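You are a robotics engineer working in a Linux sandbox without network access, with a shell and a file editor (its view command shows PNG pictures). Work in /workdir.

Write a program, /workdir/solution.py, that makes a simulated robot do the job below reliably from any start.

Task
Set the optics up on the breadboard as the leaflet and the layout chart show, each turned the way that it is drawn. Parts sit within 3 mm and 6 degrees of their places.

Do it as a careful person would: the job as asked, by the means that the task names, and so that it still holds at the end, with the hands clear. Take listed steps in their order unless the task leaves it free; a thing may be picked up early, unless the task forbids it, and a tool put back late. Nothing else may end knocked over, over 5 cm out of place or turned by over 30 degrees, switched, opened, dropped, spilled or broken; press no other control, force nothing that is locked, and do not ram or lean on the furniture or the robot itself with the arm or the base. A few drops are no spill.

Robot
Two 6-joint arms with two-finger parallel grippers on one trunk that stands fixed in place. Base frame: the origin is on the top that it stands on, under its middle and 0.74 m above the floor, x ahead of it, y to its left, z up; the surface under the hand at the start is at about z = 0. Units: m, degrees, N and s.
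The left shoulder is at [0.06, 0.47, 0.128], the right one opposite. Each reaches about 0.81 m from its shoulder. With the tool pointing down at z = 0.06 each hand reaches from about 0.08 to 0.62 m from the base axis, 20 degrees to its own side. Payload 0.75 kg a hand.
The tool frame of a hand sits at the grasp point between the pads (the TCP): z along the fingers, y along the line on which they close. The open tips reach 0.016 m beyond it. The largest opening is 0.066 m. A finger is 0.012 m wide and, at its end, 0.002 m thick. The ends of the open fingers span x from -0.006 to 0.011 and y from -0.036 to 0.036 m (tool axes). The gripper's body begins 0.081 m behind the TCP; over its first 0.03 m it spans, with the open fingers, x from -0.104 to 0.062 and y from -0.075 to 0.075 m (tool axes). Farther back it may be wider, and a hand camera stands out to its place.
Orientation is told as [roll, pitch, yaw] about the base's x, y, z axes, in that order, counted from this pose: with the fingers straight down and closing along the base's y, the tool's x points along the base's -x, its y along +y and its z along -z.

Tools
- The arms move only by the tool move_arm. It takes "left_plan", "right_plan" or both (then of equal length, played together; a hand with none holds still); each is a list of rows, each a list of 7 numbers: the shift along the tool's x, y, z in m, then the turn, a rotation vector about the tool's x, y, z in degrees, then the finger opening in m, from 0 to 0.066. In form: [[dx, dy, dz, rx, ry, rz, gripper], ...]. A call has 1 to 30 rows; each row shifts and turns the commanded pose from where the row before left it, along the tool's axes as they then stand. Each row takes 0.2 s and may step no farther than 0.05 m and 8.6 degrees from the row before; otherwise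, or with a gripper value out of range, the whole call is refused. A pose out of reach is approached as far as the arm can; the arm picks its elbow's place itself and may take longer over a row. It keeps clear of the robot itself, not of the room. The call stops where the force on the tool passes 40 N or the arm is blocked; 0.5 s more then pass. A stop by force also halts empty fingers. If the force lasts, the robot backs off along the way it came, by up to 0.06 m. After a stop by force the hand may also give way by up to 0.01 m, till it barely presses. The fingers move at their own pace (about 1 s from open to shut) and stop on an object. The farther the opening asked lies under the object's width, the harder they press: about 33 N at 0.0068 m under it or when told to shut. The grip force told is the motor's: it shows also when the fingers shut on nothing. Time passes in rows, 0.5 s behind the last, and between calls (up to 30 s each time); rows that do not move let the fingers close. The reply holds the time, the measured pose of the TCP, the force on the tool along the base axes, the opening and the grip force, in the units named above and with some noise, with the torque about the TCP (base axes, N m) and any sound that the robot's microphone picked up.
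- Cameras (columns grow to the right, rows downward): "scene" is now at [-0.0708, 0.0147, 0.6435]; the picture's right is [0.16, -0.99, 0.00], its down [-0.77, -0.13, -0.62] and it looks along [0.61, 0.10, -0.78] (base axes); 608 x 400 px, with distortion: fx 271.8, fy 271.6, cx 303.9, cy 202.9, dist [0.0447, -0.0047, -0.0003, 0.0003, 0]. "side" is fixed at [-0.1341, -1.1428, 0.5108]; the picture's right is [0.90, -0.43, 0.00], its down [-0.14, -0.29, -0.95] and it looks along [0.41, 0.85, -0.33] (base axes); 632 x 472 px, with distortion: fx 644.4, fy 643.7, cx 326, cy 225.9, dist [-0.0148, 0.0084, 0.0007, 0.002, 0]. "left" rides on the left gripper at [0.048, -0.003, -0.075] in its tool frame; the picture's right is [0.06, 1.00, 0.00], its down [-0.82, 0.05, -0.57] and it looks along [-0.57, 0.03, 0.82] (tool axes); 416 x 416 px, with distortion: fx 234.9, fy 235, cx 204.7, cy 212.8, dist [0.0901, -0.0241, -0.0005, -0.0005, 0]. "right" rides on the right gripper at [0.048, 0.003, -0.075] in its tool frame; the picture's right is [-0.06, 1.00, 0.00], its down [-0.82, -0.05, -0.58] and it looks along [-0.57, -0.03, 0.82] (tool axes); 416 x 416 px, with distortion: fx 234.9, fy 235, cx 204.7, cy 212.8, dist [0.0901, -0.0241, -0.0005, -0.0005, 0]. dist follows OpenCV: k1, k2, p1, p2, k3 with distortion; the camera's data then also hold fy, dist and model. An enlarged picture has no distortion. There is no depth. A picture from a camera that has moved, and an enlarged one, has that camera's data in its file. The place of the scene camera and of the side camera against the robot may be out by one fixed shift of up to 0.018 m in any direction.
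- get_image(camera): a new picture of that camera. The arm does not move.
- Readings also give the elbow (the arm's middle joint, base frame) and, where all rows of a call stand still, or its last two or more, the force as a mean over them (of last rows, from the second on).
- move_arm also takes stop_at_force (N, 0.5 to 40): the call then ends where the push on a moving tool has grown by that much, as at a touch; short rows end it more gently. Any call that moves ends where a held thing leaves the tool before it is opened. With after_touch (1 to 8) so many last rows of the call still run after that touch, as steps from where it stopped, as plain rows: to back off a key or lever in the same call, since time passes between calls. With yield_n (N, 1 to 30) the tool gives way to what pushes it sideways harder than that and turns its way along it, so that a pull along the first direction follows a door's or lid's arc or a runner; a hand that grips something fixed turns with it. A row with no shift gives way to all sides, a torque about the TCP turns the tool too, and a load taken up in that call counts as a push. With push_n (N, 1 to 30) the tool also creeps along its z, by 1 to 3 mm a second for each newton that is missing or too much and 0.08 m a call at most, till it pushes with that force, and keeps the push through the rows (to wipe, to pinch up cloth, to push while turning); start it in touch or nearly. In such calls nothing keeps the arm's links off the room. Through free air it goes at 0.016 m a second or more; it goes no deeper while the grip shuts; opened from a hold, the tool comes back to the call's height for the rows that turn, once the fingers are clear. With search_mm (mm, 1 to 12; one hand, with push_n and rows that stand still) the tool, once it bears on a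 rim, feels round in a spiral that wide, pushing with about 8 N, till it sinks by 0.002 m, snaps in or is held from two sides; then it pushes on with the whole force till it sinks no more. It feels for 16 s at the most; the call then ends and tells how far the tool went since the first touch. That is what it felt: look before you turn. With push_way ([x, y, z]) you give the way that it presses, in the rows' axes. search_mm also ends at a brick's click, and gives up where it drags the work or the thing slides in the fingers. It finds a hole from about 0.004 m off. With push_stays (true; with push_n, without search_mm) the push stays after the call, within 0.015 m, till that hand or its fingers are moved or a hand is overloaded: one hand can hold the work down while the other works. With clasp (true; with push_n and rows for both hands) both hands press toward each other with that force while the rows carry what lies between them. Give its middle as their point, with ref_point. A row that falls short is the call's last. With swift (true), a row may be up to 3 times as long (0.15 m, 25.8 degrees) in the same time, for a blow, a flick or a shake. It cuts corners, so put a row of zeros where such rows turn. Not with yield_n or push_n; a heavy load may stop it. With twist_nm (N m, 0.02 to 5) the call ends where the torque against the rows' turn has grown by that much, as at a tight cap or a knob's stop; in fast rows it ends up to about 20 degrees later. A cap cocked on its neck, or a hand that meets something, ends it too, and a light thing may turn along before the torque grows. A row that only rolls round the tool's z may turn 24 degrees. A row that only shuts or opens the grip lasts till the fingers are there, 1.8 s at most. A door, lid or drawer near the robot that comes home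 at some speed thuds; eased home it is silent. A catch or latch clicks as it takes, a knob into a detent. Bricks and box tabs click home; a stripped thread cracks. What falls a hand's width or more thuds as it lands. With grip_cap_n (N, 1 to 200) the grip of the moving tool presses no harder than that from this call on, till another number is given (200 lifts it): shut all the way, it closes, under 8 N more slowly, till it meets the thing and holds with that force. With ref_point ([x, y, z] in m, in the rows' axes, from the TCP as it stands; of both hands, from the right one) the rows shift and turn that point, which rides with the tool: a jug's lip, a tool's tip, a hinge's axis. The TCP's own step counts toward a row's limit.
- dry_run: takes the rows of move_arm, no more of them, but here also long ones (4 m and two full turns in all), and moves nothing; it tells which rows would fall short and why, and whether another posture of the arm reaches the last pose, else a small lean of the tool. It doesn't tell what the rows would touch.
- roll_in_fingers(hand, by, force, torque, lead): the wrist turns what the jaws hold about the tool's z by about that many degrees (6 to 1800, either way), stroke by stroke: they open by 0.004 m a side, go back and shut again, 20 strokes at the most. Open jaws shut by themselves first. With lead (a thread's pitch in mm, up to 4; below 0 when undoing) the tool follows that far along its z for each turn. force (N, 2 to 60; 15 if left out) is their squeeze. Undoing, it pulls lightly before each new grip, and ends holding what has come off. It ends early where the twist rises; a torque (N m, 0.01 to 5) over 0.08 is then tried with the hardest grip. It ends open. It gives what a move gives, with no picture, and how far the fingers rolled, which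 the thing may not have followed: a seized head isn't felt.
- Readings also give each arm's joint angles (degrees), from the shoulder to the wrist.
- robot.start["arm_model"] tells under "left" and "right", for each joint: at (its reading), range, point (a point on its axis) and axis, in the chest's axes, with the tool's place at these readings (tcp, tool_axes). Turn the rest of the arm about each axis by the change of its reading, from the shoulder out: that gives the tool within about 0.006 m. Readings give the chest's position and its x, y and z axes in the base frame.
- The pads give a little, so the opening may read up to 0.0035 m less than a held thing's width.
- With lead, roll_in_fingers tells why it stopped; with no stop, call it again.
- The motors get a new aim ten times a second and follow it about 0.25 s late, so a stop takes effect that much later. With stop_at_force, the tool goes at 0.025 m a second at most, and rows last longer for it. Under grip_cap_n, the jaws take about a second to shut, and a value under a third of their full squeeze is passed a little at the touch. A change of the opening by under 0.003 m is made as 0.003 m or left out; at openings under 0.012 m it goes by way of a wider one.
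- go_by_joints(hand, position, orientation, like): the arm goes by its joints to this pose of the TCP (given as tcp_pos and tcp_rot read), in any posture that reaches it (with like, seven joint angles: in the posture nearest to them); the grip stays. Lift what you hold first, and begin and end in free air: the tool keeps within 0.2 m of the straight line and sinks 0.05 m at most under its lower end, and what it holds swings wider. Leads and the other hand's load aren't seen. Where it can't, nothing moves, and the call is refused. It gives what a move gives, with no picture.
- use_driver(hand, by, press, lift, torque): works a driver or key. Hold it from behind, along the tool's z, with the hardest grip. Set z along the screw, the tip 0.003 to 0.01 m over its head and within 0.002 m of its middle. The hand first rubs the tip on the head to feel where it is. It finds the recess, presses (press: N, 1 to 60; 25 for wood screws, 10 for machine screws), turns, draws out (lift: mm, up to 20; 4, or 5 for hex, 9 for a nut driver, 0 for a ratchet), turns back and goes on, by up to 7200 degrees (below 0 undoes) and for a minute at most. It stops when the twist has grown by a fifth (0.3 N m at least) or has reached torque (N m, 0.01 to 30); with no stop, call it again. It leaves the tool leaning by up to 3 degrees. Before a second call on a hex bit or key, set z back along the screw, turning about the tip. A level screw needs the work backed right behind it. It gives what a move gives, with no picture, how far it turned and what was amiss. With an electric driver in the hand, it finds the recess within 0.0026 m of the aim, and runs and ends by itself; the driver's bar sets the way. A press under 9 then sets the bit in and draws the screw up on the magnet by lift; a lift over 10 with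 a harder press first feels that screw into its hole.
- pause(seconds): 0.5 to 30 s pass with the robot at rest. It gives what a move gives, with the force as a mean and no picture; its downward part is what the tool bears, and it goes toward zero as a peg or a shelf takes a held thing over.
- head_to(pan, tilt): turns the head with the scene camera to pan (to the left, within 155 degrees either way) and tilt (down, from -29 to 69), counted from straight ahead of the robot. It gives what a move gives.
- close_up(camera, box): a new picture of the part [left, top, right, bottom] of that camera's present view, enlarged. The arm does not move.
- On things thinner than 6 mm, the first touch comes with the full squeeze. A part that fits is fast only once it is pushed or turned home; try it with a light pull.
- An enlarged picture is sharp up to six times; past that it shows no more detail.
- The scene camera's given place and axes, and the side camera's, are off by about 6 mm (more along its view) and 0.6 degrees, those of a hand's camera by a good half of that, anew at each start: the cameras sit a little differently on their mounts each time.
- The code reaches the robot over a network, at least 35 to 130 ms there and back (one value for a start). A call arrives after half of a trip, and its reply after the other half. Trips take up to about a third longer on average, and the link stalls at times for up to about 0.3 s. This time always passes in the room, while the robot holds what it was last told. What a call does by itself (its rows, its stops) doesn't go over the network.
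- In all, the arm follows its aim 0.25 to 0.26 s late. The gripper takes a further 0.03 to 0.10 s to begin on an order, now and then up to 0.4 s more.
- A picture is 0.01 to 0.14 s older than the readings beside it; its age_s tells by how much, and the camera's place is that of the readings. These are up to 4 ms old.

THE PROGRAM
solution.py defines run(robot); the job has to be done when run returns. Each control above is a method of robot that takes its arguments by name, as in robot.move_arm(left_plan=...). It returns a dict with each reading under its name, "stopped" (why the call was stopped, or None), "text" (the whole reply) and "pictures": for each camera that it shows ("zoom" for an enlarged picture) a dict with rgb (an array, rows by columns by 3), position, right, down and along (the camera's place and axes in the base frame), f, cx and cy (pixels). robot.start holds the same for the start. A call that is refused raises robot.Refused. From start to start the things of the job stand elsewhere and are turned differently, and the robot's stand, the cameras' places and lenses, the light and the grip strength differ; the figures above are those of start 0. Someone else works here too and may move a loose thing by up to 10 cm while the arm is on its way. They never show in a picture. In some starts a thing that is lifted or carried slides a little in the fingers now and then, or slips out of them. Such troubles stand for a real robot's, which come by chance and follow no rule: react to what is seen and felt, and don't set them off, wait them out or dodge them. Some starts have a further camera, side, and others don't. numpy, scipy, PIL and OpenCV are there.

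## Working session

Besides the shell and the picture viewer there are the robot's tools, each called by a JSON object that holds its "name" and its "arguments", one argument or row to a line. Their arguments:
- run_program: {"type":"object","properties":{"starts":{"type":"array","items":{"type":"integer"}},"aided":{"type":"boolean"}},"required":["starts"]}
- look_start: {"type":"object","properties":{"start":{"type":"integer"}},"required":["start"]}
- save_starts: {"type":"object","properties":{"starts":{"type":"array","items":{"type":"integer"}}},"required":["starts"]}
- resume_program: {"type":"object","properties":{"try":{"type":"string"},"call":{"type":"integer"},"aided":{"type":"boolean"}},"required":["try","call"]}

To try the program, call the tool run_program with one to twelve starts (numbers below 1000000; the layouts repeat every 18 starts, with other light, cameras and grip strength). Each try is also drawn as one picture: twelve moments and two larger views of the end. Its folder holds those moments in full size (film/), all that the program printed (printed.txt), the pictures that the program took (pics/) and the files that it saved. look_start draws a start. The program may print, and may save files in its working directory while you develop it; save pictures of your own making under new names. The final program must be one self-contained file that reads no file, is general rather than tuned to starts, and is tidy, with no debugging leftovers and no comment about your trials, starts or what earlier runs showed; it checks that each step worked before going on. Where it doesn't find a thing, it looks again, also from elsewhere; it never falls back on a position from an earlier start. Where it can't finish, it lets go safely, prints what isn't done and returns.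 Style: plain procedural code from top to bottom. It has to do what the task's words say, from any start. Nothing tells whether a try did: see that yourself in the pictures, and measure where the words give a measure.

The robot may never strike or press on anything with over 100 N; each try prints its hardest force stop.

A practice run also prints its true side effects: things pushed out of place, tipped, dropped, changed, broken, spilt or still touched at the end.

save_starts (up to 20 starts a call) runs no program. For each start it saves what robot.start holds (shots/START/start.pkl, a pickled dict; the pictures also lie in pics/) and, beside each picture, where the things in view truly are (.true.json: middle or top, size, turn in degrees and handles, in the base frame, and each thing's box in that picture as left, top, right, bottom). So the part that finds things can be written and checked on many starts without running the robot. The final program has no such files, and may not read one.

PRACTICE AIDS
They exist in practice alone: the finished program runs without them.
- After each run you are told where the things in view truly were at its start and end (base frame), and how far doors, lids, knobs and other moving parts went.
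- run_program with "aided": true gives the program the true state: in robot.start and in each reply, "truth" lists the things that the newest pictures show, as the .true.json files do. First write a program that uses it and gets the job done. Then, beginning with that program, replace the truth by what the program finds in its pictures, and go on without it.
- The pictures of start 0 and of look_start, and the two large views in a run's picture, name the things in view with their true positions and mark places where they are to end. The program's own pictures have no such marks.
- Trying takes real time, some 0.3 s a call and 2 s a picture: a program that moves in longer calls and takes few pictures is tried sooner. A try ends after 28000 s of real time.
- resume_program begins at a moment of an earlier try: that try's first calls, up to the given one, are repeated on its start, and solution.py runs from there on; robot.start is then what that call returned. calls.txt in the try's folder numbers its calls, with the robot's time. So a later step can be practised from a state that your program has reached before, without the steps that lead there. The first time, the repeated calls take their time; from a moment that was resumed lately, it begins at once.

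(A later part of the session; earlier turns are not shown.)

```bash
cd /workdir; cat src/g_find.py
```

```text
from f_calibrate import *


# ---------------------------------------------------------------------------------------- finding the parts

# Paints against the board's white labels: hue (degrees), saturation, brightness (logarithm), each with its
# spread, and how much a match tells.
PAINTS = {
    'red': (2, 4, 0.7, 0.12, -0.6, 0.35, 1), 'orange': (22, 3.5, 0.74, 0.1, -0.3, 0.3, 1),
    'brass': (38, 3.5, 0.55, 0.1, -0.55, 0.35, 1), 'yellow': (45, 3.5, 0.69, 0.11, -0.35, 0.35, 1),
    'green': (141, 12, 0.48, 0.13, -0.9, 0.35, 1), 'blue': (226, 5, 0.66, 0.09, -0.55, 0.3, 1),
    'purple': (267, 6, 0.5, 0.1, -0.65, 0.4, 1), 'brown': (18, 6, 0.46, 0.08, -0.95, 0.35, 1),
    'black': (0, 999, 0.15, 0.3, -2.7, 0.6, 0.5), 'white': (0, 999, 0.06, 0.08, -0.05, 0.17, 0.5),
    'grey': (0, 999, 0.06, 0.05, -0.95, 0.22, 0.5), 'steel': (0, 999, 0.1, 0.15, -0.85, 0.22, 0.25),
    'bright': (0, 999, 0.1, 0.3, -0.55, 0.35, 1.25),
}
SLANTS = 8
TEMPLATE_WAYS = directions(300)


def white_level(views):
    """The colour that a camera gives to the board's white labels."""
    points = model_of('bench')['skin']['at'][model_of('bench')['skin']['paint'] == 'white']
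    colours = np.concatenate([sample(view['rgb'], project(view, points)[None])[0][inside(view, project(view, points))]
                              for view in views]).astype(float)
    return np.median(colours[colours.sum(1) >= np.percentile(colours.sum(1), 60)], axis=0)


def hues(rgb, white):
    """Hue, saturation and the logarithm of brightness."""
    hsv = cv2.cvtColor(((rgb + 4.0) / (white + 4.0)).astype('f4'), cv2.COLOR_RGB2HSV)
    return hsv[..., 0], hsv[..., 1], np.log(hsv[..., 2])


def paint_match(colours, paint):
    """From 0 to 1: how much the colours look like the paint."""
    if paint not in PAINTS:
        return np.zeros(colours[0].shape, 'f4')
    hue, hue_spread, saturation, saturation_spread, brightness, brightness_spread, _ = PAINTS[paint]
    off = ((((colours[0] - hue + 180) % 360 - 180) / hue_spread) ** 2
           + ((colours[1] - saturation) / saturation_spread) ** 2
           + ((colours[2] - brightness) / brightness_spread) ** 2)
    return 1 / (1 + (off / 5) ** 3)


def local_mean(image, sigma):
    small = cv2.resize(image, None, fx=0.25, fy=0.25, interpolation=cv2.INTER_AREA)
    return cv2.resize(cv2.GaussianBlur(small, (0, 0), sigma / 4), image.shape[::-1])


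def silhouette(view, things, paint):
    """Where the view shows the pieces of the things that have this paint."""
    mask = np.zeros(view['rgb'].shape[:2], 'u1')
    for thing in things:
        for piece in thing['model']['pieces']:
            if piece['paint'] == paint:
                corners = project(view, carry(thing['T'], piece['points'])).round().clip(-9999, 9999).astype('i4')
                cv2.fillConvexPoly(mask, cv2.convexHull(corners), 1)
    return mask


def slant_of(normals):
    return np.round(np.arctan2(normals[..., 1], normals[..., 0]) / np.pi * SLANTS).astype(int) % SLANTS


def evidence(rig, view, known):
    """Maps of the edges of each slant, and of each paint, that the known things don't account for.

    The view has one pixel to the millimetre; the maps have half of that.
    """
    gx, gy = slopes(view)
    explained = np.zeros((SLANTS, *gx.shape[:2]), 'u1')
    for thing in known:
        uv, normal = edge_pixels(thing, visible_edges(thing, view, []), view)
        explained[slant_of(normal), uv[:, 1].round().astype(int), uv[:, 0].round().astype(int)] = 1
    colours = hues(cv2.blur(view['rgb'], (2, 2)), rig['white'][view['camera']])
    square, paint_maps, blank = np.ones((3, 3)), [], ~view['covered']
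    for paint in PAINTS:
        match = paint_match(colours, paint)
        if paint != 'steel':
            used = silhouette(view, known, paint)
            same = cv2.morphologyEx((match > 0.15).astype('u1'), cv2.MORPH_CLOSE, np.ones((5, 5))) & used
            blank |= cv2.erode(same, square) > 0
            match *= 1 - 0.8 * cv2.dilate(used, square)
        paint_maps.append(PAINTS[paint][-1] * (match - local_mean(match, 30) - 0.3 * (1 - match)))
    edge_maps = []
    for slant, angle in enumerate(np.arange(SLANTS) * np.pi / SLANTS):
        across, sure = edge_strength(gx, gy, float(np.cos(angle)), float(np.sin(angle)))
        ridge = across > 1.04 * cv2.blur(across, (5, 5))
        used = cv2.dilate(explained[[slant - 1, slant, (slant + 1) % SLANTS]].max(0), square)
        there = cv2.GaussianBlur(cv2.dilate(sure * ridge * (1 - used) * ~blank, square), (0, 0), 0.7)
        chance = local_mean(there, 8).clip(0.15, 0.65)
        edge_maps.append(0.5 * (there * np.log(0.7 / chance) + (1 - there) * (1 - used) * np.log(0.3 / (1 - chance))))
    maps = np.stack([*edge_maps, *paint_maps, 0 * match]) * ~blank
    return dict(view, f=view['f'] / 2, c=view['c'] / 2, maps=(maps[:, ::2, ::2] * 100).astype('i1'))


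@lru_cache(None)
def templates_of(kind):
    """For each direction of view: some edge points, mostly of the outline, and some painted points, with weights."""
    model, rows = model_of(kind), []
    edges, skin = model['edges'], model['skin']
    layer = np.array([SLANTS + [*PAINTS, paint].index(paint) for paint in skin['paint']])
    for way in TEMPLATE_WAYS:
        eye = model['centre'] + 0.6 * way
        k, facing = facing_edges(model, eye), skin['normal'] @ way
        j = np.flatnonzero(facing > 0.1)
        hidden = shadowed(model, np.r_[edges['at'][k] + edges['lift'][k], skin['at'][j] + MM * way], eye)
        k, j = k[~hidden[:len(k)]], j[~hidden[len(k):]]
        across, behind = np.cross(edges['way'][k], way), eye + 1.3 * (edges['at'][k] - eye)
        covered = [shadowed(model, behind + side * 0.002 * unit(across), eye) for side in (1, -1)]
        span = np.cumsum(edges['weight'][k] * length(across) * np.where(covered[0] & covered[1], 0.3, 1))
        area = np.cumsum(skin['weight'] * facing[j])
        k = k[np.searchsorted(span, (np.arange(56) + 0.5) / 56 * span[-1])]
        j = j[np.searchsorted(area, (np.arange(28) + 0.5) / 28 * area[-1])]
        rows.append((edges['at'][k], edges['way'][k], span[-1] / 56, skin['at'][j], layer[j], area[-1] / 28))
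    return [np.array(column) for column in zip(*rows)]


def scan(chart, kind, poses, reach):
    """Slides each pose level over the evidence, by up to so many cells. Returns the best scores and their poses."""
    centre, M = model_of(kind)['centre'], inverse(chart['T']) @ poses
    way = ((inverse(M)[:, :3, 3] - centre) @ TEMPLATE_WAYS.T).argmax(1)
    edge_at, edge_way, edge_weight, skin_at, layer, skin_weight = [column[way] for column in templates_of(kind)]
    uv, normal = edge_normals(chart, carry(M, edge_at), edge_way @ np.swapaxes(M[:, :3, :3], 1, 2))
    uv = np.concatenate([uv, pixels(chart, carry(M, skin_at))], 1).round().astype(int) - reach
    layer, side, split = np.c_[slant_of(normal), layer], 2 * reach + 1, normal.shape[1]
    windows = np.lib.stride_tricks.sliding_window_view(chart['maps'], (side, side), (1, 2))
    u, v = uv[..., 0].clip(0, windows.shape[2] - 1), uv[..., 1].clip(0, windows.shape[1] - 1)
    scores, slides = np.zeros(len(poses)), np.zeros((len(poses), 2))
    for i in range(len(poses)):
        values = windows[layer[i], v[i], u[i]]
        total = (values[:split].sum(0, dtype='i2') * np.float32(edge_weight[i])
                 + values[split:].sum(0, dtype='i2') * np.float32(skin_weight[i] / 6))
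        best = total.argmax()
        scores[i], slides[i] = total.flat[best] / 100, (best % side - reach, best // side - reach)
    middles = carry(poses, centre)
    rays = np.c_[(project(chart, middles) + slides - chart['c']) / chart['f'], np.ones(len(poses))]
    rays = rays @ chart['T'][:3, :3].T
    moved = eye_of(chart) + rays * ((middles - eye_of(chart)) / rays)[:, 2:]
    return scores, shift(*(moved - middles).T) @ poses


def mismatch(kind, poses, T):
    """How far a part at each of the poses is from looking like the part at T."""
    probes = model_of(kind)['centre'] + 0.02 * np.r_[np.eye(3), -np.eye(3)]
    return np.min([length(carry(poses, probes) - carry(twin, probes)).max(-1) for twin in twins(kind, T)], axis=0)


def best_distinct(kind, scores, poses, count, apart=0.012):
    """The best-scoring poses that differ from one another."""
    scores, chosen = scores.copy(), []
    while len(chosen) < count and np.isfinite(scores).any():
        chosen.append(scores.argmax())
        scores[mismatch(kind, poses, poses[chosen[-1]]) < apart] = -np.inf
    return chosen


def grounded(kind, T, eye):
    """The part slid along the line of sight till it rests on the bench."""
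    ray = unit(carry(T, model_of(kind)['centre']) - eye)
    slides = np.arange(-0.04, 0.03, 0.001)
    poses = shift(*(slides[:, None] * ray / -ray[2]).T) @ T
    points = carry(poses, outline_of(kind))
    room = np.minimum(distance(model_of('bench'), points) + MM, points[..., 2] - plate_height(points)).min(1)
    return poses[(-5 * room.clip(None, 0) - slides).argmin()]


def near(T, place=0.003, lean=4.0, facing=6.0, height=None):
    """A prior for a fit: the thing is at T, give or take so many metres and degrees."""
    doubt = np.r_[place, place, height or place, np.radians([lean, lean, facing])]
    axes = np.kron(np.eye(2), T[:3, :3])
    return T, axes.T @ np.diag(4 / doubt ** 2) @ axes


def upright(T):
    return T[..., 2, 2] > 0.995


def shown_edges(thing, view, others, tolerance):
    """A thing's visible edge points, each with its place and slant in the picture, its length and whether it shows."""
    k, edges = visible_edges(thing, view, others), thing['model']['edges']
    if not len(k):
        return np.zeros((0, 3)), np.zeros((0, 4)), np.zeros(0), np.zeros(0)
    points, (uv, normal) = carry(thing['T'], edges['at'][k]), edge_pixels(thing, k, view)
    reach = max(1.0, tolerance * pixels_per_metre(view, points.mean(0)))
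    miss, sure = find_edges(view, uv, normal, reach)
    lengths = edges['weight'][k] * length(np.cross(edges['way'][k] @ thing['T'][:3, :3].T, unit(points - eye_of(view))))
    slant = np.c_[normal[:, 0] ** 2 - normal[:, 1] ** 2, 2 * normal[:, 0] * normal[:, 1]]
    return points, np.c_[uv, slant], lengths, sure * (np.abs(miss) < reach)


def paint_score(rig, thing, view, others):
    skin, ray = thing['model']['skin'], unit(carry(inverse(thing['T']), eye_of(view)) - thing['model']['centre'])
    j = np.flatnonzero(skin['normal'] @ ray > 0.2)
    j = j[in_sight(view, carry(thing['T'], skin['at'][j] + MM * ray), [thing, *others])]
    if not len(j):
        return 0.0
    rgb = sample(view['rgb'], project(view, carry(thing['T'], skin['at'][j]))[None])
    colours, area = hues(rgb, rig['white'][view['camera']]), skin['weight'] * (skin['normal'][j] @ ray)
    return min(60, sum(PAINTS[paint][-1] * (area * (skin['paint'][j] == paint)) @ (paint_match(colours, paint)[0] - 0.5)
                       for paint in PAINTS if paint in skin['paint'][j]) / 6)


def judge(rig, thing, view, others):
    """Scores a thing by the edges that show, less those that don't, and by its paint; also tells what share shows.

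    Edges that the bench has anyway tell nothing, and those of the bench that it ought to hide speak against it.
    """
    if 'bench' not in view:
        view['bench'] = shown_edges(rig['fixtures'][0], view, [], 0.001)
    _, spots, lengths, shows = shown_edges(thing, view, others, 0.0005)
    scale = pixels_per_metre(view, middle_of(thing))
    close = length(view['bench'][1][:, :2] - project(view, middle_of(thing))) < 1.2 * thing['model']['radius'] * scale
    behind, bench_spots, bench_lengths, bench_shows = [column[close] for column in view['bench']]
    units = np.repeat((1 / scale, 0.003), 2)
    same = cdist(spots * units, bench_spots * units) < 0.0018
    back, new = inverse(thing['T']), lengths * ~same.any(1)
    covered = shadowed(thing['model'], carry(back, behind), carry(back, eye_of(view))) & ~same.any(0)
    through = max(0, (bench_lengths * covered) @ (bench_shows - 0.35))
    return dict(thing, score=new @ (shows - 0.3) - through + paint_score(rig, thing, view, others),
                share=new @ shows / (new.sum() + 20))


def judge_resting(rig, thing, views, others):
    """Scores a resting part in several views; one that has tipped over needs more to speak for it."""
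    verdicts = [judge(rig, thing, view, others) for view in views]
    score, share = np.mean([(verdict['score'], verdict['share']) for verdict in verdicts], axis=0)
    usual = thing['kind'] == 'mirror' or upright(thing['T'])
    return dict(thing, share=share, score=score if usual else score - 0.15 * abs(score) - 10)


def refine(rig, thing, view, others, reach=0.004):
    """Fits a resting part in one view, and scores it."""
    T = righted(thing['kind'], thing['T'])
    reaches = np.geomspace(max(2, reach * pixels_per_metre(view, middle_of(thing))), 1.5, 6)
    prior = near(T, 0.005, 0.5, 10, 0.002) if upright(T) else near(T, 0.006, 8, 10, 0.004)
    return judge_resting(rig, fit(dict(thing, T=T), [view], others, reaches, prior), [view], others)


def polish(rig, thing, view, others, rounds=12):
    """Fits again from the part turned about and from nearby poses, since parallel edges can mislead a fit."""
    random, centre = np.random.default_rng(0), shift(*thing['model']['centre'])
    sizes = (0.0015, 0.0015, 0, 0, 0, 0.07) if upright(thing['T']) else (0.0015, 0.0015, 0.0015, 0.06, 0.06, 0.1)
    steps = [turn('z', 180)] * (thing['kind'] in POSTED and thing['kind'] not in TWO_FACED)
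    for step in steps + [centre @ nudge(random.normal(0, sizes)) @ inverse(centre) for _ in range(rounds)]:
        other = refine(rig, dict(thing, T=thing['T'] @ step), view, others, 0.002)
        thing = max(thing, other, key=lambda candidate: candidate['score'])
    return thing


def orient(rig, thing, views, others):
    """Turns a box-like part's marks the way that the views show. Marks that are missed are taken to be underneath."""
    if thing['kind'] not in MARKED:
        return thing
    poses = thing['T'] @ rolls_of(thing['kind'])
    scores = [sum(judge(rig, dict(thing, T=T), view, others)['score'] for view in views) - 4 * T[2, 2] for T in poses]
    best = np.argmax(scores) if max(scores) > scores[0] + 20 else 0
    return judge_resting(rig, dict(thing, T=poses[best]), views, others)


@lru_cache(None)
def likely_poses(kind, thorough):
    """The ways in which a part may lie about: at rest on a flat top or, if thorough, also leaning on something."""
    ways, others = resting_ways(kind), directions(90)
    if kind in POSTED:
        ways, others = ways[ways[:, 2] > -0.5], others[np.abs(others[:, 2] + 0.1) < 0.8]
    elif kind in FOUR_SIDED:
        ways = ways[(ways[:, 2] > 0.9) | (ways[:, 0] > 0.9)]
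    poses = rested(kind, np.r_[ways, others] if thorough else ways, np.arange(0, 360, 12))
    return poses[best_distinct(kind, -np.arange(len(poses), dtype=float), poses, len(poses), 0.003)]


@lru_cache(None)
def vivid_paints(kind):
    paints = list(model_of(kind)['skin']['paint'])
    return [paint for paint in PAINTS if PAINTS[paint][1] < 90 and paints.count(paint) > 60]


def promising(chart, kind, point):
    """Whether there are enough unexplained edges, and enough of the part's colour, near the point."""
    u, v = project(chart, point).astype(int)
    maps = chart['maps'][:, max(0, v - 30):v + 30, max(0, u - 30):u + 30]
    coloured = all((maps[SLANTS + [*PAINTS].index(paint)] > 15).sum() > 25 for paint in vivid_paints(kind))
    return coloured and (maps[:SLANTS] > 20).sum() > 60


def rocked(kind, T, degrees):
    """The pose turned a little every way about the part's middle; an upright part only turns about the vertical."""
    steps = spread(degrees, degrees)
    turns = lattice((0,), (0,), spread(degrees, degrees / 2)) if upright(T) else lattice(steps, steps, steps)
    middle = shift(*carry(T, model_of(kind)['centre']))
    return middle @ pose(Rotation.from_rotvec(turns, degrees=True).as_matrix()) @ inverse(middle) @ T


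def known_things(rig, but=None):
    return [rig['fixtures'][0], *known_parts(rig, but)]


def fits_in(kind, poses, things):
    """Whether a part at each of the poses stays out of the things."""
    return clearances(carry(poses, model_of(kind)['middles']), 0, things)[:, :-1].min(1, initial=FAR) > -0.001


def convincing(thing):
    """Whether a fit is good enough to be taken for a part."""
    return thing['score'] + 300 * (thing['share'] - 0.3) > 90


def stands_free(thing, others):
    """Whether a fit keeps out of the table and the other things. The bench's model lacks the holders' bores."""
    others = [other for other in others if {other['kind'], thing['kind']} != {'shield', 'vapour cell'}]
    room = clearances(carry(thing['T'], outline_of(thing['kind']))[None], 0, others)[0]
    return (room > [-0.0105 if other['kind'] == 'bench' else -0.0035 for other in others] + [-0.006]).all()


def by_score(things):
    return sorted(things, key=lambda thing: -thing['score'])


def shortlist(kind, scores, poses, count, apart):
    """The best poses that differ from one another, and the best pose at each of the other promising places."""
    chosen, middles = best_distinct(kind, scores, poses, count, apart), carry(poses, model_of(kind)['centre'])
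    for i in np.argsort(-scores)[:(scores > 0).sum()]:
        if len(chosen) < count + 30 and length(middles[chosen] - middles[i]).min() > 0.03:
            chosen.append(i)
    return poses[chosen]


def rough_poses(rig, chart, kind, spots, reach, thorough):
    """Poses in which the part's outline and paint match the evidence, on the table and the plates or on a tray."""
    trays = np.array(TRAYS)[:, :3] * MM
    places = np.r_[np.c_[spots, plate_height(spots)], trays[cdist(trays[:, :2], spots).min(1) < reach + 0.025]]
    leads, count = [], 120 if kind == 'mirror' else 30
    for place in places:
        if promising(chart, kind, place + (0, 0, 0.025)):
            poses = shift(*place) @ likely_poses(kind, thorough or kind == 'mirror')
            scores, poses = scan(chart, kind, poses, round(reach / 0.002))
            scores[~fits_in(kind, poses, surroundings(rig)[1:])] = -np.inf
            leads += [(scores[i], poses[i]) for i in best_distinct(kind, scores, poses, max(4, 30 // len(places)))]
    if not leads:
        return []
    scans = [scan(chart, kind, rocked(kind, grounded(kind, T, eye_of(chart)), 7), 3)
             for T in shortlist(kind, *map(np.array, zip(*leads)), count, 0.004)]
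    leads = [(scores.max(), poses[scores.argmax()]) for scores, poses in scans]
    return shortlist(kind, *map(np.array, zip(*leads)), count // 3, 0.008)


def search(rig, view, kinds, spots, reach, thorough=False):
    """The best fits of each kind of part within reach of the spots, in a view; parts that are known are left out."""
    known, eye = known_things(rig), eye_of(view)
    shadows = np.r_[spots, eye[:2] + (spots - eye[:2]) * eye[2] / (eye[2] - 0.1)]
    chart = evidence(rig, from_above([view], shadows.min(0) - 0.11, shadows.max(0) + 0.11, 1000), known)
    found = []
    for kind in kinds:
        seats = [goal['T'] for goal in open_goals(rig)
                 if goal['kind'] == kind and length(spots - goal['T'][:2, 3]).min() < reach + 0.015]
        fits = by_score(refine(rig, body(kind, T), view, known)
                        for T in [*seats, *rough_poses(rig, chart, kind, spots, reach, thorough)])
        found += [orient(rig, polish(rig, thing, view, known), [view], known)
                  for thing in fits[:8 if kind == 'mirror' else 3]]
    return by_score(found)


def table_spots(rig):
    """Points 64 mm apart all over the free part of the table."""
    x, y = lattice(np.arange(0, 0.68, 0.064), spread(0.64, 0.064)).T
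    spots = carry(rig['fixtures'][1]['T'], np.c_[x, y, 0.02 + 0 * x])
    return spots[clearances(spots[:, None], 0, rig['fixtures'][1:])[:, :-1].min(1) > -0.012, :2]


def find_easels(rig, view):
    """Adds the two stands with the leaflet and the chart, which show as bright sheets, to the fixtures."""
    lens, base = rig['lens'], rig['fixtures'][1]['T']
    bright = cv2.GaussianBlur(np.log(lens['rgb'].min(2) + 10.0), (0, 0), 1)
    along = np.linspace(0.05, 0.95, 12)
    rim = np.r_[np.c_[0 * along, 2 * along - 1], np.c_[0 * along, 2 * along - 1],
                np.c_[along, 0 * along + 1], np.c_[along, 0 * along - 1]]
    inward = np.repeat([(0.03, 0), (0.03, 0), (0, -0.035), (0, 0.035)], len(along), axis=0)
    inner, outer = [(rim + side * inward) @ [(0.16, 0, 0.265), (0, 0.21, 0)] for side in (1, -1)]
    x, y, facing = lattice(np.arange(0.38, 0.68, 0.006), spread(0.48, 0.008), spread(16, 2)).T
    guesses, scores = base @ shift(x, y) @ turn('z', facing), []
    for some in np.array_split(guesses, 20):
        a, b = [sample(bright, project(lens, carry(some, points))) for points in (inner, outer)]
        scores.append((a - b).clip(-0.3, 0.3).sum(1) + 0.3 * a.sum(1))
    scores = np.concatenate(scores)
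    for _ in range(2):
        best = scores.argmax()
        scores[np.abs(y - y[best]) < 0.36] = -np.inf
        prior = near(guesses[best], 0.01, 0.05, 3, 0.0002)
        rig['fixtures'].append(fit(body('easel', guesses[best]), [view], rig['fixtures'][:1], (12, 8, 4, 2), prior))
```

```bash
cd /workdir; cat src/h_survey.py src/i_plan.py; cat lab/harness.py lab/wrapper.py lab/l.sh
```

```text
from g_find import *


# ------------------------------------------------------------------------------- keeping track of the parts

def lost_kinds(rig):
    return [*dict.fromkeys(part['kind'] for part in rig['parts'] if part['T'] is None)]


def weigh(rig, thing, views):
    """Fits a part to several views at once, and scores it."""
    known = known_things(rig)
    prior = near(thing['T'], 0.005, 0.7, 10, 0.003) if upright(thing['T']) else near(thing['T'], 0.006, 8, 10, 0.006)
    thing = judge_resting(rig, fit(thing, views, known, np.geomspace(9, 1.5, 6), prior), views, known)
    return dict(thing, score=thing['score'] - 200 * (not stands_free(thing, known)))


def beyond_doubt(fits, views):
    """Whether the best fit is good, and clearly better than every different one."""
    best = fits[0]
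    rivals = [thing['score'] for thing in fits if length(middle_of(thing) - middle_of(best)) < 0.03
              and (thing['kind'] != best['kind'] or mismatch(best['kind'], thing['T'], best['T']) > 0.012)]
    seen_enough = len(views) > 1 or (upright(best['T']) and best['kind'] != 'beam dump')
    clear = best['share'] > 0.55 or best['score'] > 140
    return seen_enough and clear and best['score'] > max([70, *np.multiply(rivals, 1.15)])


def examine(rig, lead):
    """Takes a close look, from up to three sides, at what seems to be a part. A part found there becomes known."""
    point, views, fits = middle_of(lead), [], [lead]
    while len(views) < 3:
        view = look_at(rig, point, views)
        if view is None and any(earlier['camera'] == 'scene' for earlier in views):
            break
        if view is None:
            park_both(rig)
            view = scene_view(rig, point, 0.075)
        views.append(view)
        puzzled = len(views) > 1 and not convincing(fits[0])
        kinds = lost_kinds(rig) if puzzled else [fits[0]['kind']]
        fits = fits[:5] + search(rig, view, kinds, point[None, :2], 0.024, puzzled)[:6]
        fits = by_score(weigh(rig, thing, views) for thing in fits)
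        fits[0] = orient(rig, fits[0], views, known_things(rig)) if fits[0]['score'] > 0 else fits[0]
        if beyond_doubt(fits, views) or (len(views) > 1 and fits[0]['share'] < 0.25):
            break
        if fits[0]['share'] > 0.3:
            point = middle_of(fits[0])
    TRACE('exam', views[-1], fits[0], known_things(rig), np.r_[middle_of(fits[0]), np.radians([len(views), fits[0]['T'][2, 2], lead['score']])])
    if convincing(fits[0]):
        part = next(part for part in rig['parts'] if part['T'] is None and part['kind'] == fits[0]['kind'])
        part.update(T=fits[0]['T'], mark=None)


def follow_leads(rig, leads, least):
    """Examines the best leads for each kind of part that is still missing."""
    tried = []
    for lead in leads:
        kind, point = lead['kind'], middle_of(lead)
        same = [middle_of(other) for other in tried if other['kind'] == kind]
        fresh = all(length(point - other) > 0.025 for other in same + [*map(middle_of, known_parts(rig))])
        if kind in lost_kinds(rig) and fresh and lead['score'] > least and len(same) < (5 if kind == 'mirror' else 2):
            tried.append(lead)
            examine(rig, lead)


def table_map(rig):
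    """The whole table as the scene camera shows it with the arms out of the way."""
    park_both(rig)
    return from_above(table_views(rig), (-0.45, -0.8), (0.5, 0.8), 1600)


def survey(rig, view):
    """Finds the parts whose places are not known: in the map of the table, and then by looking round with the hands."""
    spots = table_spots(rig)
    vivid = [kind for kind in lost_kinds(rig) if vivid_paints(kind)]
    follow_leads(rig, search(rig, view, vivid, spots, 0.032), 15)
    follow_leads(rig, search(rig, view, lost_kinds(rig), spots, 0.032), 25)
    for y, x in lattice((-0.1, 0.1, -0.32, 0.32, -0.52, 0.52), (0.1, -0.1)):
        wide = look_at(rig, np.array([x, y, 0.06]), radius=1.0) if lost_kinds(rig) else None
        if wide is not None:
            nearby = spots[length(spots - (x, y)) < 0.17]
            follow_leads(rig, search(rig, wide, lost_kinds(rig), nearby, 0.032), 30)
    if lost_kinds(rig):
        follow_leads(rig, search(rig, view, lost_kinds(rig), spots, 0.032, True), 15)
    rig['unfound'] = lost_kinds(rig)


def appearance(rig, part, views):
    """The colours of points on a part as the scene camera shows them; those out of sight are not numbers."""
    view = min(views, key=lambda view: length(project(view, middle_of(part)) - np.array(view['rgb'].shape[1::-1]) / 2))
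    skin = part['model']['skin']
    ray = unit(carry(inverse(part['T']), eye_of(view)) - part['model']['centre'])
    points = carry(part['T'], skin['at'] + MM * ray)[skin['normal'] @ ray > 0.2]
    colours = np.sqrt(sample(cv2.blur(view['rgb'], (3, 3)), project(view, points)[None])[0] / rig['white']['scene'])
    colours[~in_sight(view, points, [part, *known_things(rig, part)])] = np.nan
    return colours


def review(rig):
    """Checks that every part looks as it did before, and finds again those that don't."""
    park_both(rig)
    views = [scene_view(rig, np.array([0, y, 0.03]), 0.3) for y in (-0.38, 0, 0.38)]
    doubtful = []
    for part in known_parts(rig):
        before, part['mark'] = part['mark'], appearance(rig, part, views)
        change = [] if before is None else length(part['mark'] - before)
        if np.isfinite(change).sum() > 15 and np.nanmean(change) > 0.05: TRACE('change', part['kind'], round(np.nanmean(change), 3))
        if np.isfinite(change).sum() > 15 and np.nanmean(change) > 0.1:
            doubtful.append(part)
    for part in doubtful:
        lead, part['T'] = dict(part, score=0), None
        examine(rig, lead)
    if doubtful and lost_kinds(rig):
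        raise Mishap(f'the {lost_kinds(rig)[0]} is not where it was')
from h_survey import *


# ------------------------------------------------------------------------------------------------- planning

STAND_BACK, LIFT = 0.055, 0.035


def head_pinches(kind):
    X, Y, Z = np.eye(3)
    slanted = [(degrees, spin('x', np.radians(degrees)) @ Y) for degrees in (0, 22, -22, 45, -45)]
    if kind in RINGS:
        return [((x, 0, 62), line, 37.1, abs(x) / 12 + abs(degrees) / 90)
                for x in (0, 3, -3) for degrees, line in slanted] + [((0, y, 62), X, 11.8, 2) for y in (-15, 15)]
    if kind == 'beam dump':
        return [((-1, 0, 62), line, 30.8, abs(degrees) / 90) for degrees, line in slanted] + [
            ((0.5, 0, 62), X, 32.7, 0.7)]
    if kind == 'fibre collimator':
        return [((0, 0, z), Y, 34, 0) for z in (62, 68)] + [((0, y, 74), X, 12, 0.8) for y in (-12, 12)]
    if kind == 'photodiode':
        return [((x, 0, z), Y, 30, (x != -2) / 5) for x in (-2, -6, 2) for z in (62, 70)] + [
            ((-2, y, 77), X, 20, 0.6) for y in (-9, 0, 9)]
    return [((-10, 0, z), Y, 38, abs(z - 66) / 30) for z in (56, 64, 72)] + [
        pinch for side in (1, -1) for pinch in (((-6.35, -side * 14, 62 + side * 13), X, 16.5, 0.7),
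                                                ((-11.5, side * 12, 62 + side * 12), X, 27.5, 1.2),
                                                ((-10, side * 14, 62), Z, 40, 0.5))]


def pinches(kind):
    """Where a part may be pinched: the middle between the pads, the line of closing, the width, and a cost."""
    if kind in POSTED:
        lines = spin('z', np.radians(np.arange(0, 180, 30)))[..., 0]
        return head_pinches(kind) + [((0, 0, z), line, 12.4, cost) for z, cost in ((34, 1), (11, 3)) for line in lines]
    if kind == 'vapour cell':
        lines = spin('x', np.radians(np.arange(0, 180, 30)))[..., 1]
        return [((x, 0, 14), line, 24.9, abs(x) / 15 + abs(line[1] * line[2])) for x in (0, 18, -18) for line in lines]
    size = {'isolator': (46, 26, 26), 'splitter cube': (30, 30, 30), 'filter': (16, 36, 36),
            'shield': (82.8, 40.6, 32.6)}[kind]
    costs, axes = {'isolator': (1, 0, 0), 'filter': (0.6, 0, 0)}.get(kind, (0, 0, 0)), np.eye(3)
    return [((0, 0, size[2] / 2) + share * size[j] * axes[j], axes[i], size[i], costs[i] + (j == 0) / 9 + extra)
            for share, extra in ((0.22, 0), (-0.22, 0), (0.4, 1.5), (-0.4, 1.5))
            for i in range(3) for j in range(3) if j != i and size[i] < 55]


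@lru_cache(None)
def grasps_of(kind):
    """Poses of the tool in a part's frame, each with the width between the pads and a cost."""
    around, flip, depth = lattice(np.arange(0, 360, 15), (0, 180), (3, 7)).T
    ways = turn('x', 90) @ turn('y', around) @ turn('z', flip) @ shift(z=depth * MM) @ shift(*-FINGERTIP)
    middle, line, width, cost = [np.array(column, float) for column in zip(*pinches(kind))]
    tools = stack((shift(*middle.T * MM) @ heading(line))[:, None] @ ways)
    widths, costs = np.repeat(width * MM, len(ways)), np.add.outer(cost, (depth < 5) * 0.15).ravel()
    part = [body(kind, np.eye(4))]
    shut = clearances(hand_points(tools, widths), BALLS[:, 3], part)[:, 0] > -0.0012
    coming = np.min([clearances(hand_points(tools @ shift(z=-back), widths + 0.008), BALLS[:, 3], part)[:, 0]
                     for back in (0, 0.008, 0.016, 0.024, 0.035)], axis=0) > 0.002
    tools, widths, costs = tools[shut & coming], widths[shut & coming], costs[shut & coming]
    if kind in POSTED:
        foot = circle('z', (0, 0, 4), 14, 8) * MM
        costs += [0.6 * shadowed(model_of(kind), foot, eye).all() for eye in carry(tools, HAND_CAMERA)]
    return tools, widths, costs


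def seat_depth(kind, T):
    """How deep a part at T sits in a holder or a tray, or over the cell."""
    seats = [seat_pose(kind, x, y, 0) for x, y, *_ in HOLDERS] if kind in POSTED else [
        goal['T'] for goal in GOALS if goal['kind'] == kind]
    if T[2, 2] < 0.98 or length(np.array(seats)[:, :3, 3] - T[:3, 3]).min() > 0.009:
        return 0.0
    return MM * (COLLAR if kind in POSTED else 28 if kind == 'shield' else 5)


def way_out(kind, T, things):
    """Shifts that take a part off its place: straight up, or first sideways from under something."""
    depth = seat_depth(kind, T)
    if depth or (kind in POSTED and upright(T)):
        return np.array([[0, 0, (depth + LIFT) / 2], [0, 0, depth + LIFT]])
    reach, angle, rise = lattice((0.008, 0.016, 0.026, 0.04), np.radians(np.arange(0, 360, 20)), (0.003, 0.012)).T
    first = np.r_[[[0, 0, 0.012]], np.c_[reach * np.cos(angle), reach * np.sin(angle), rise]]
    last = first * (1, 1, 0) + (0, 0, LIFT + 0.025)
    shares = np.linspace(0.2, 1, 5)[:, None, None]
    shifts = np.r_[shares * first, first + shares * (last - first)]
    points = carry(T, outline_of(kind)) + shifts.reshape(-1, 1, 3)
    room = clearances(points, 0, things).min(1).reshape(len(shifts), -1)
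    best = ((0.002 - room).clip(0).sum(0) + 0.15 * length(first[:, :2])).argmin()
    return np.array([first[best], last[best]])


def hand_room(tools, opening, way, things):
    """For each pose of the tool: the gap that the hand leaves to each thing as it comes and as it lifts the part."""
    room = clearances(hand_points(tools, opening), BALLS[:, 3], things)
    moved = [(tools @ shift(z=-back), back) for back in (0.01, 0.025, STAND_BACK)]
    moved += [(shift(*step) @ tools, length(step)) for step in (way[0] / 2, way[0], way.mean(0), way[1])]
    for poses, away in moved:
        room = np.minimum(room, clearances(hand_points(poses, opening), BALLS[:, 3], things) - 0.06 * away)
    return room


def holder_rests(rig, part, goal):
    """Poses in the free holders, other than those that wait for a part of this kind in a later step."""
    taken = [other['T'][:2, 3] for other in known_parts(rig, part) if seat_depth(other['kind'], other['T'])]
    taken += [other['T'][:2, 3] for other in GOALS if other['kind'] == part['kind'] and other is not goal]
    return np.concatenate([seat_pose(part['kind'], x, y, np.arange(0, 360, 20)) for x, y, *_ in HOLDERS
                           if all(length(place - (x * MM, y * MM)) > 0.01 for place in taken)])


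def flat_rests(rig, part, ways):
    """Poses with these ways up at the roomiest level spots across the table."""
    spots = np.c_[lattice(spread(0.24, 0.01), spread(0.5, 0.01))]
    rim = np.r_[circle('z', 0, 0.045 if part['kind'] in ('isolator', 'splitter cube', 'filter') else 0.09, 8), [[0] * 3]]
    level = plate_height(spots[:, None] + rim[:, :2])
    points = np.c_[spots, level.max(1) + 0.04][:, None] + rim
    room = clearances(points, 0, surroundings(rig, part))[:, :-1].min(1) * (np.ptp(level, axis=1) == 0)
    room -= 0.05 * np.abs(spots[:, 0] + 0.05)
    zones = np.digitize(spots[:, 1], (-0.25, -0.05, 0.05, 0.25)) * 2 + (spots[:, 0] > -0.14)
    best = [np.where(zones == zone, room, -1).argmax() for zone in np.unique(zones)]
    places = np.array([[*spots[i], level[i, 0]] for i in best if room[i] > 0.008]).reshape(-1, 3)
    return stack(shift(*places.T)[:, None] @ rested(part['kind'], ways, np.arange(0, 360, 30)))


def reach_costs(rig, poses, tools):
    """What it costs each arm to hold a part at each pose with each grasp, judged by tilt and by the joints' limits."""
    steep = -poses[:, 2, :3] @ tools[:, :3, 2].T
    i, j = np.nonzero(steep > 0.48)
    costs = np.full((len(poses), len(HANDS), len(tools)), np.inf, 'f4')
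    for side, arm in enumerate(rig['arms'].values()):
        q = joints_for(arm, poses[i] @ tools[j])
        spare = np.minimum(q - LOWEST, HIGHEST - q).min(1)
        tilt = 1.5 * (1 - steep[i, j]) + 6 * (0.7 - steep[i, j]).clip(0)
        costs[i, side, j] = np.where(spare > 0.03, (1 - spare / 0.3).clip(0) ** 2 + shakiness(q) + tilt, np.inf)
    return costs


def crowding(rig, part, T, tools, widths, costs):
    """Adds to the costs of one pose what its surroundings mean for each grasp; tells which part would have to go."""
    things, kind = surroundings(rig, part), part['kind']
    j = np.flatnonzero(np.isfinite(costs).any(0))
    way, at = way_out(kind, T, things), T @ tools[j]
    room = hand_room(at, widths[j] + 0.008, way, things)
    if T is not part['T']:
        own = clearances(carry(shift(z=np.array([0, 0.02, 0.04, 0.06])) @ T, outline_of(kind)), 0, things).min(0)
        beneath = [thing['kind'] == 'bench' or (thing['kind'], kind) == ('vapour cell', 'shield') for thing in things]
        room = np.minimum(room, np.where(beneath + [True], FAR, own))
    toll = np.array([np.inf if 'mark' not in thing else 30 if installed(thing) else 6 for thing in things] + [np.inf])
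    care = np.array([0.012 if thing['kind'] in POSTED and upright(thing['T']) else 0.007 for thing in things] + [0.005])
    extra = np.where(room < 0.0012, toll, 2.5 * (1 - room / care).clip(0) ** 2).sum(1)
    for side, arm in enumerate(rig['arms'].values()):
        q = joints_for(arm, np.array([at, at @ shift(z=-STAND_BACK), shift(*way[1]) @ at]))
        guard = guard_room(q).min(0)
        shunned = sum(2.5 * np.exp(-length(gap(tool, at) / np.repeat((0.02, 0.5), 3)) ** 2) for tool in arm['failures'])
        strain = 2 * (1 - guard / 0.02).clip(0) ** 2 + 1.5 * shakiness(q).max(0)
        costs[side, j] += np.where(reachable(q).all(0) & (guard > -0.012), extra + shunned + strain, np.inf)
    return {grasp: things[least] for grasp, least, gaps in zip(j, room.argmin(1), room)
            if gaps[least] < 0.0012 and least < len(things)}


def cheapest_chain(costs, tolls, ends, first):
    """The cheapest chain of (hold, pose) from the first holds to one of the ends, and its cost."""
    to_go = np.where(ends, tolls, np.inf)
    for _ in range(4):
        holding = (costs + to_go[:, None]).min(0)
        to_go = np.where(ends, tolls, tolls + (costs + holding).min(1))
    chain, total = [], (first + holding).min()
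    while np.isfinite(total) and not (chain and ends[chain[-1][1]]):
        hold = ((costs[chain[-1][1]] if chain else first) + holding).argmin()
        chain.append((hold, (costs[:, hold] + to_go).argmin()))
    return chain, total


def stations_of(chain):
    """Each (hold, pose) at which a chain picks the part up or sets it down."""
    return [(hold, i) for (hold, after), (_, before) in zip(chain, [(None, 0), *chain]) for i in (before, after)]


def hand_stations(arm, tool):
    """The poses that the tool goes through to pinch something, with a margin toward the arm's base."""
    inward = unit((arm['base'][:3, 3] - tool[:3, 3]) * (1, 1, 0))
    return np.array([tool @ shift(z=-STAND_BACK), shift(*0.003 * inward - (0, 0, 0.004)) @ tool, shift(z=LIFT) @ tool])


def plan(rig, part, goal, holder=None):
    """The next move that takes a part toward its goal or, without a goal, to a place out of the way.

    A move names the arm, its grasp and where it sets the part down, and a part that has to go first, if any.
    The holder is the arm that has the part already, if one has.
    """
    kind, arms, (tools, widths, grasp_costs) = part['kind'], [*rig['arms'].values()], grasps_of(part['kind'])
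    if holder:
        tools, widths = np.r_[[inverse(holder['grip'])], tools], np.r_[holder['width'], widths]
        grasp_costs = np.r_[0, grasp_costs]
    ways, jammed = resting_ways(kind), bool(holder) and holder['jams'] > 1
    targets = twins(kind, goal['T']) if goal else np.zeros((0, 4, 4))
    rests = holder_rests(rig, part, goal) if kind in POSTED else flat_rests(rig, part, ways[:1])
    others = flat_rests(rig, part, ways[(ways[:, 2] > -0.5 - (kind not in POSTED)) & ((ways[:, 2] < 1) | jammed)])
    poses = np.r_[[part['T']], targets, rests, others]
    group = np.repeat([0, 1, 2, 3], [1, len(targets), len(rests), len(others)])
    aside = (np.abs(poses[:, :2, 3]) > (0.18, 0.24)).any(1) & (cdist(poses[:, :2, 3], rig['busy']).min(1) > 0.16)
    ends, tolls = group == 1 if goal else aside & (group == 2), np.array([np.inf, 2, 2, 3])[group]
    costs = np.full((len(poses), len(arms), len(tools)), np.inf, 'f4')
    flat, blockers = costs.reshape(len(poses), -1), {0: {}}
    if holder:
        costs[0, [*HANDS].index(holder['hand']), 0] = 0
    else:
        costs[0] = reach_costs(rig, poses[:1], tools)[0] + grasp_costs / 2
        blockers[0] = crowding(rig, part, part['T'], tools, widths, costs[0])
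    for widest, enough in ((1, 4.5), (2, 9), (3, 0)):
        costs[group == widest] = reach_costs(rig, poses[group == widest], tools) + grasp_costs / 2
        costs[group == widest, :, 0] += 12 * (jammed and widest <= 1 + (kind in POSTED))
        while True:
            chain, total = cheapest_chain(flat, tolls, ends, flat[0])
            stations = [(*divmod(hold, len(tools)), i) for hold, i in stations_of(chain)][bool(holder):]
            unchecked = {i for _, _, i in stations} - set(blockers)
            for i in unchecked:
                blockers[i] = crowding(rig, part, poses[i], tools, widths, costs[i])
            refused = [(i, side, j) for side, j, i in stations if not unchecked
                       and not robot_agrees(rig, arms[side], hand_stations(arms[side], poses[i] @ tools[j]))]
            for entry in refused:
                costs[entry] = np.inf
            if not unchecked and not refused:
                break
        if total < enough:
            break
    if not chain:
        return dict(cost=np.inf, part=part, blocker=None)
    side, j = divmod(chain[0][0], len(tools))
    blocker = next((blockers[i][k] for _, k, i in stations if k in blockers[i]), None)
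    return dict(cost=total, part=part, goal=goal, arm=arms[side], grasp=tools[j], width=widths[j],
                T=poses[chain[0][1]], blocker=blocker, moves=len(chain))


def pick_cost(rig, part):
    """What the easiest grasp of a part costs where it lies."""
    tools, widths, grasp_costs = grasps_of(part['kind'])
    costs = reach_costs(rig, part['T'][None], tools)[0] + grasp_costs / 2
    crowding(rig, part, part['T'], tools, widths, costs)
    return costs.min()


def next_move(rig, goal):
    """The best move toward the goal or, if another part is in the way or would get shut in, a move for that one."""
    parts = [part for part in known_parts(rig) if part['kind'] == goal['kind'] and not installed(part)]
    if not parts:
        raise Mishap(f"no {goal['kind']} is in sight")
    move = min((plan(rig, part, goal) for part in parts), key=lambda move: move['cost'])
    rig['busy'] = [goal['T'][:2, 3], middle_of(move['part'])[:2]]
    later = dict(rig, parts=[*rig['parts'], body(goal['kind'], goal['T'], mark=None)])
    for part in known_parts(rig, move['part']):
        close = length(middle_of(part) - goal['T'][:3, 3]) < 0.13 and not installed(part)
        if close and not move['blocker'] and pick_cost(later, part) > pick_cost(rig, part) + 1.5:
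            move['blocker'] = part
    for _ in range(3):
        if move['blocker']:
            rig['busy'].append(middle_of(move['blocker'])[:2])
            move = plan(rig, move['blocker'], None)
    return move


def push_ways(rig, part):
    """Level shifts for which a part has room, those first that leave it easiest to pinch."""
    reach, angle = lattice((0.02, 0.035, 0.055), np.radians(np.arange(0, 360, 20))).T
    shifts, things = np.c_[reach * np.cos(angle), reach * np.sin(angle), 0 * reach], surroundings(rig, part)
    points = carry(shift(z=0.002) @ part['T'], outline_of(part['kind']))
    room = np.min([clearances(points + share * shifts[:, None], 0, things).min(1) for share in (0.25, 0.5, 0.75, 1)], 0)
    shifts, others = shifts[room > min(0, clearances(points[None], 0, things).min()) - 0.003], known_parts(rig, part)
    costs = [min(30, pick_cost(dict(rig, parts=others), dict(part, T=shift(*step) @ part['T']))) for step in shifts]
    headroom = clearances((middle_of(part) + shifts + (0, 0, 0.05))[:, None], 0, things).min(1)
    return shifts[np.argsort(costs + 30 * length(shifts) - 100 * headroom)]


def plan_push(rig, part):
    """An arm, a pose of its shut fingers behind the part, and a shift with which they push it to a better place."""
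    things, ways = surroundings(rig, part), directions(80)
    middle = carry(part['T'], np.array([0, 0, 0.058])) if part['kind'] in POSTED else middle_of(part)
    slants = stack(heading(-ways[ways[:, 2] > 0.55])[:, None] @ turn('z', np.arange(0, 360, 30))) @ shift(*-FINGERTIP)
    for step in push_ways(rig, part):
        for back in np.arange(0.012, 0.07, 0.003):
            tools = shift(*middle - back * unit(step) - (0, 0, 0.002)) @ slants
            coming = np.array([tools @ shift(z=-away) for away in (0, 0.012, 0.03, STAND_BACK)])
            tools = tools[np.min([clearances(hand_points(poses, 0), BALLS[:, 3], [part])[:, 0] for poses in coming], 0) > 0.003]
            if len(tools) > 20:
                break
        step = step + 0.004 * unit(step)
        room = np.min([hand_room(shift(*share * step) @ tools, 0, np.zeros((2, 3)), things).min(1)
                       for share in (0, 0.25, 0.5, 0.75, 1)], 0)
        for i in np.argsort(-room)[:(room > 0.002).sum()]:
            ends = np.array([tools[i], shift(*step) @ tools[i]])
            stations = np.r_[ends, ends @ shift(z=-STAND_BACK)]
            for arm in rig['arms'].values():
                if reachable(joints_for(arm, stations)).all() and guard_room(joints_for(arm, stations)).min() > 0.005:
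                    return arm, tools[i], step
    part['T'] = None
    raise Mishap(f"there is no way to move the {part['kind']}")
"""dev only: logging proxy, traces, snapshots"""
import sys,time,pickle,os,builtins,traceback,json; sys.path.insert(0,'/workdir/src')
import numpy as np, cv2
np.set_printoptions(linewidth=200,suppress=True,precision=1)
S=dict(calls=0,t=0,n=0,t0=time.time(),log=None,rig=None)
def log(*a):
    if S['log'] is None: S['log']=open('log.txt','w')
    print(f"[{S['calls']} {time.time()-S['t0']:.0f}s]",*a,file=S['log'],flush=True)
def mm(g): return np.r_[g[:3]*1e3,np.degrees(g[3:])]
class Proxy:
    def __init__(s,r): s.r=r;s.start=r.start;s.Refused=r.Refused
    def __getattr__(s,name):
        f=getattr(s.r,name)
        def call(**k):
            S['calls']+=1
            try: out=f(**k)
            except s.r.Refused as e:
                S['calls']-=1;log('REFUSED',name,e);raise
            S['last']=out
            odd=[l for l in out['text'].split('\n') if not l.startswith(('time_s','left_','right_','chest','head pan')) and l.strip() and 'joints allow' not in l and not l.startswith('stops so far')]
            if name not in('get_image','close_up','dry_run') and (out['stopped'] or odd):
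                key=' '.join(odd)[:300]
                if out['stopped'] or key!=S.get('odd'): log('TEXT',name,out['stopped'],key)
                S['odd']=key
            return out
        return call
def slim(x):
    if isinstance(x,dict): return {k:slim(v) for k,v in x.items() if k not in('model','slopes','robot')}
    if isinstance(x,list): return [slim(v) for v in x]
    return x
def fat(x):
    import c_models
    if isinstance(x,dict):
        for v in list(x.values()): fat(v)
        if 'kind' in x: x['model']=c_models.model_of(x['kind'])
    if isinstance(x,list):
        for v in x: fat(v)
    return x
def SNAP(rig):
    pickle.dump(slim(rig),open(f"snap{S['calls']}.pkl",'wb'));log('SNAP')
def TRACE(what,*a):
    import e_vision as V
    if what in('look','grip','bench','exam'):
        views,thing,others=a[:3];S['n']+=1;views=views if isinstance(views,list) else [views];imgs=[]
        for view in views:
            img=view['rgb'].copy();k=V.visible_edges(thing,view,list(others))
            for u,v in np.round(V.project(view,V.carry(thing['T'],thing['model']['edges']['at'][k]))).astype(int): img[v:v+1,u:u+1]=(0,255,0)
            imgs.append(img)
        h=max(i.shape[0] for i in imgs);img=np.hstack([np.pad(i,((0,h-i.shape[0]),(0,0),(0,0))) for i in imgs])
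        os.makedirs('dbg',exist_ok=True);name=f"dbg/{S['calls']:04d}_{what}"
        cv2.imwrite(name+'.jpg',img[...,::-1],[cv2.IMWRITE_JPEG_QUALITY,92])
        pack=lambda view:{**{k:v for k,v in view.items() if k not in('rgb','bench','covered')},'png':cv2.imencode('.png',view['rgb'])[1],'screens':[dict(kind=o['kind'],T=o['T']) for o in view['screens']]}
        pickle.dump(slim(dict(views=[pack(v) for v in views],thing={k:v for k,v in thing.items() if k!='views'},others=[dict(kind=o['kind'],T=o['T']) for o in others],extra=list(a[3:]))),open(name+'.pkl','wb'))
        log(what,thing['kind'],f"share {thing['share']:.2f} score {thing.get('score',0):.0f}",*[mm(x) if np.ndim(x) else x for x in a[3:]])
    elif what=='afar':
        view,mouth,screens,part=a;hid=[s for s in screens if s['kind']!='bench']+[part]
        about=np.eye(6);about[:3,3:]=np.cross(np.eye(3),mouth).T
        st=about.T@np.diag(4/np.r_[.002,.002,.001,np.radians([.2]*3)]**2)@about
        b=V.fit(V.body('bench',np.eye(4)),[view],hid,np.geomspace(5,1.5,6),(np.eye(4),st));log('afar',f"{b['share']:.2f}",(V.carry(b['T'],mouth)-mouth)*1e3)
    elif what in('move','carry'):
        m=a[0];p=m['part'];t=lambda T:round(np.degrees(np.arccos(np.clip(-(T@m['grasp'])[2,2],-1,1))))
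        log(what.upper(),p['kind'],m['arm']['hand'],f"cost {m['cost']:.1f}/{m['moves']} w{m['width']*1e3:.0f} tilt {t(p['T'])}>{t(m['T'])} from",p['T'][:3,3]*1e3,f"up{p['T'][2,2]:.2f} to",m['T'][:3,3]*1e3,f"up{m['T'][2,2]:.2f}")
    else: log(what,*[mm(x) if isinstance(x,np.ndarray) and x.shape==(6,) else x for x in a])
builtins.TRACE,builtins.SNAP=TRACE,SNAP
def tee():
    p=builtins.print
    def pr(*a,**k):
        if 'file' not in k: log('PRINT',*a)
        p(*a,**k)
    builtins.print=pr

def restore(robot,path):
    rig=fat(pickle.load(open(path,'rb')));rig['robot']=Proxy(robot);S['calls']=int(path.split('snap')[-1][:-4]);return rig

def RAW(arm,before,aims,pace):
    with open('raw.pkl','ab') as f: pickle.dump((S['calls'],arm['hand'],before,np.array(aims),arm['q'],pace,arm['held']['kind'] if arm['held'] else None),f)
    if time.time()-S['t0']>S.get('limit',3300): raise SystemError('watchdog')
builtins.RAW=RAW
import sys; sys.path.insert(0,'/workdir/lab')
from harness import *
from j_act import *
def run(robot):
    tee();rig=new_rig(Proxy(robot))
    try: work(rig)
    except SystemError: print('WATCHDOG')
    log('END',round(time.time()-S['t0']))
#!/bin/bash
# brief log
for d in $(ls -d /workdir/runs/$1 2>/dev/null || ls -d /workdir/runs/$1*); do echo "== $d"; grep "MOVE\|placed\|PRINT\|TEXT\|change\|lost\|REFUSED" $d/log.txt -h | grep -v "None stops so far" | sed 's/the commanded pose is now.*//; s/out of reach, approached as far as the arm can//' | tr -s ' ' | awk '/MOVE/{if(l)print l; l=$0; sub(/ from.* to /," to ",l); next} /placed/{sub(/.*placed/,"");print l" =>"$0; l=""; next} {if(l)print l; l=""; print}' | sed 's/MOVE //; s/cost //; s/ up1.00//; s/tilt //' | cut -c1-150; done
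```

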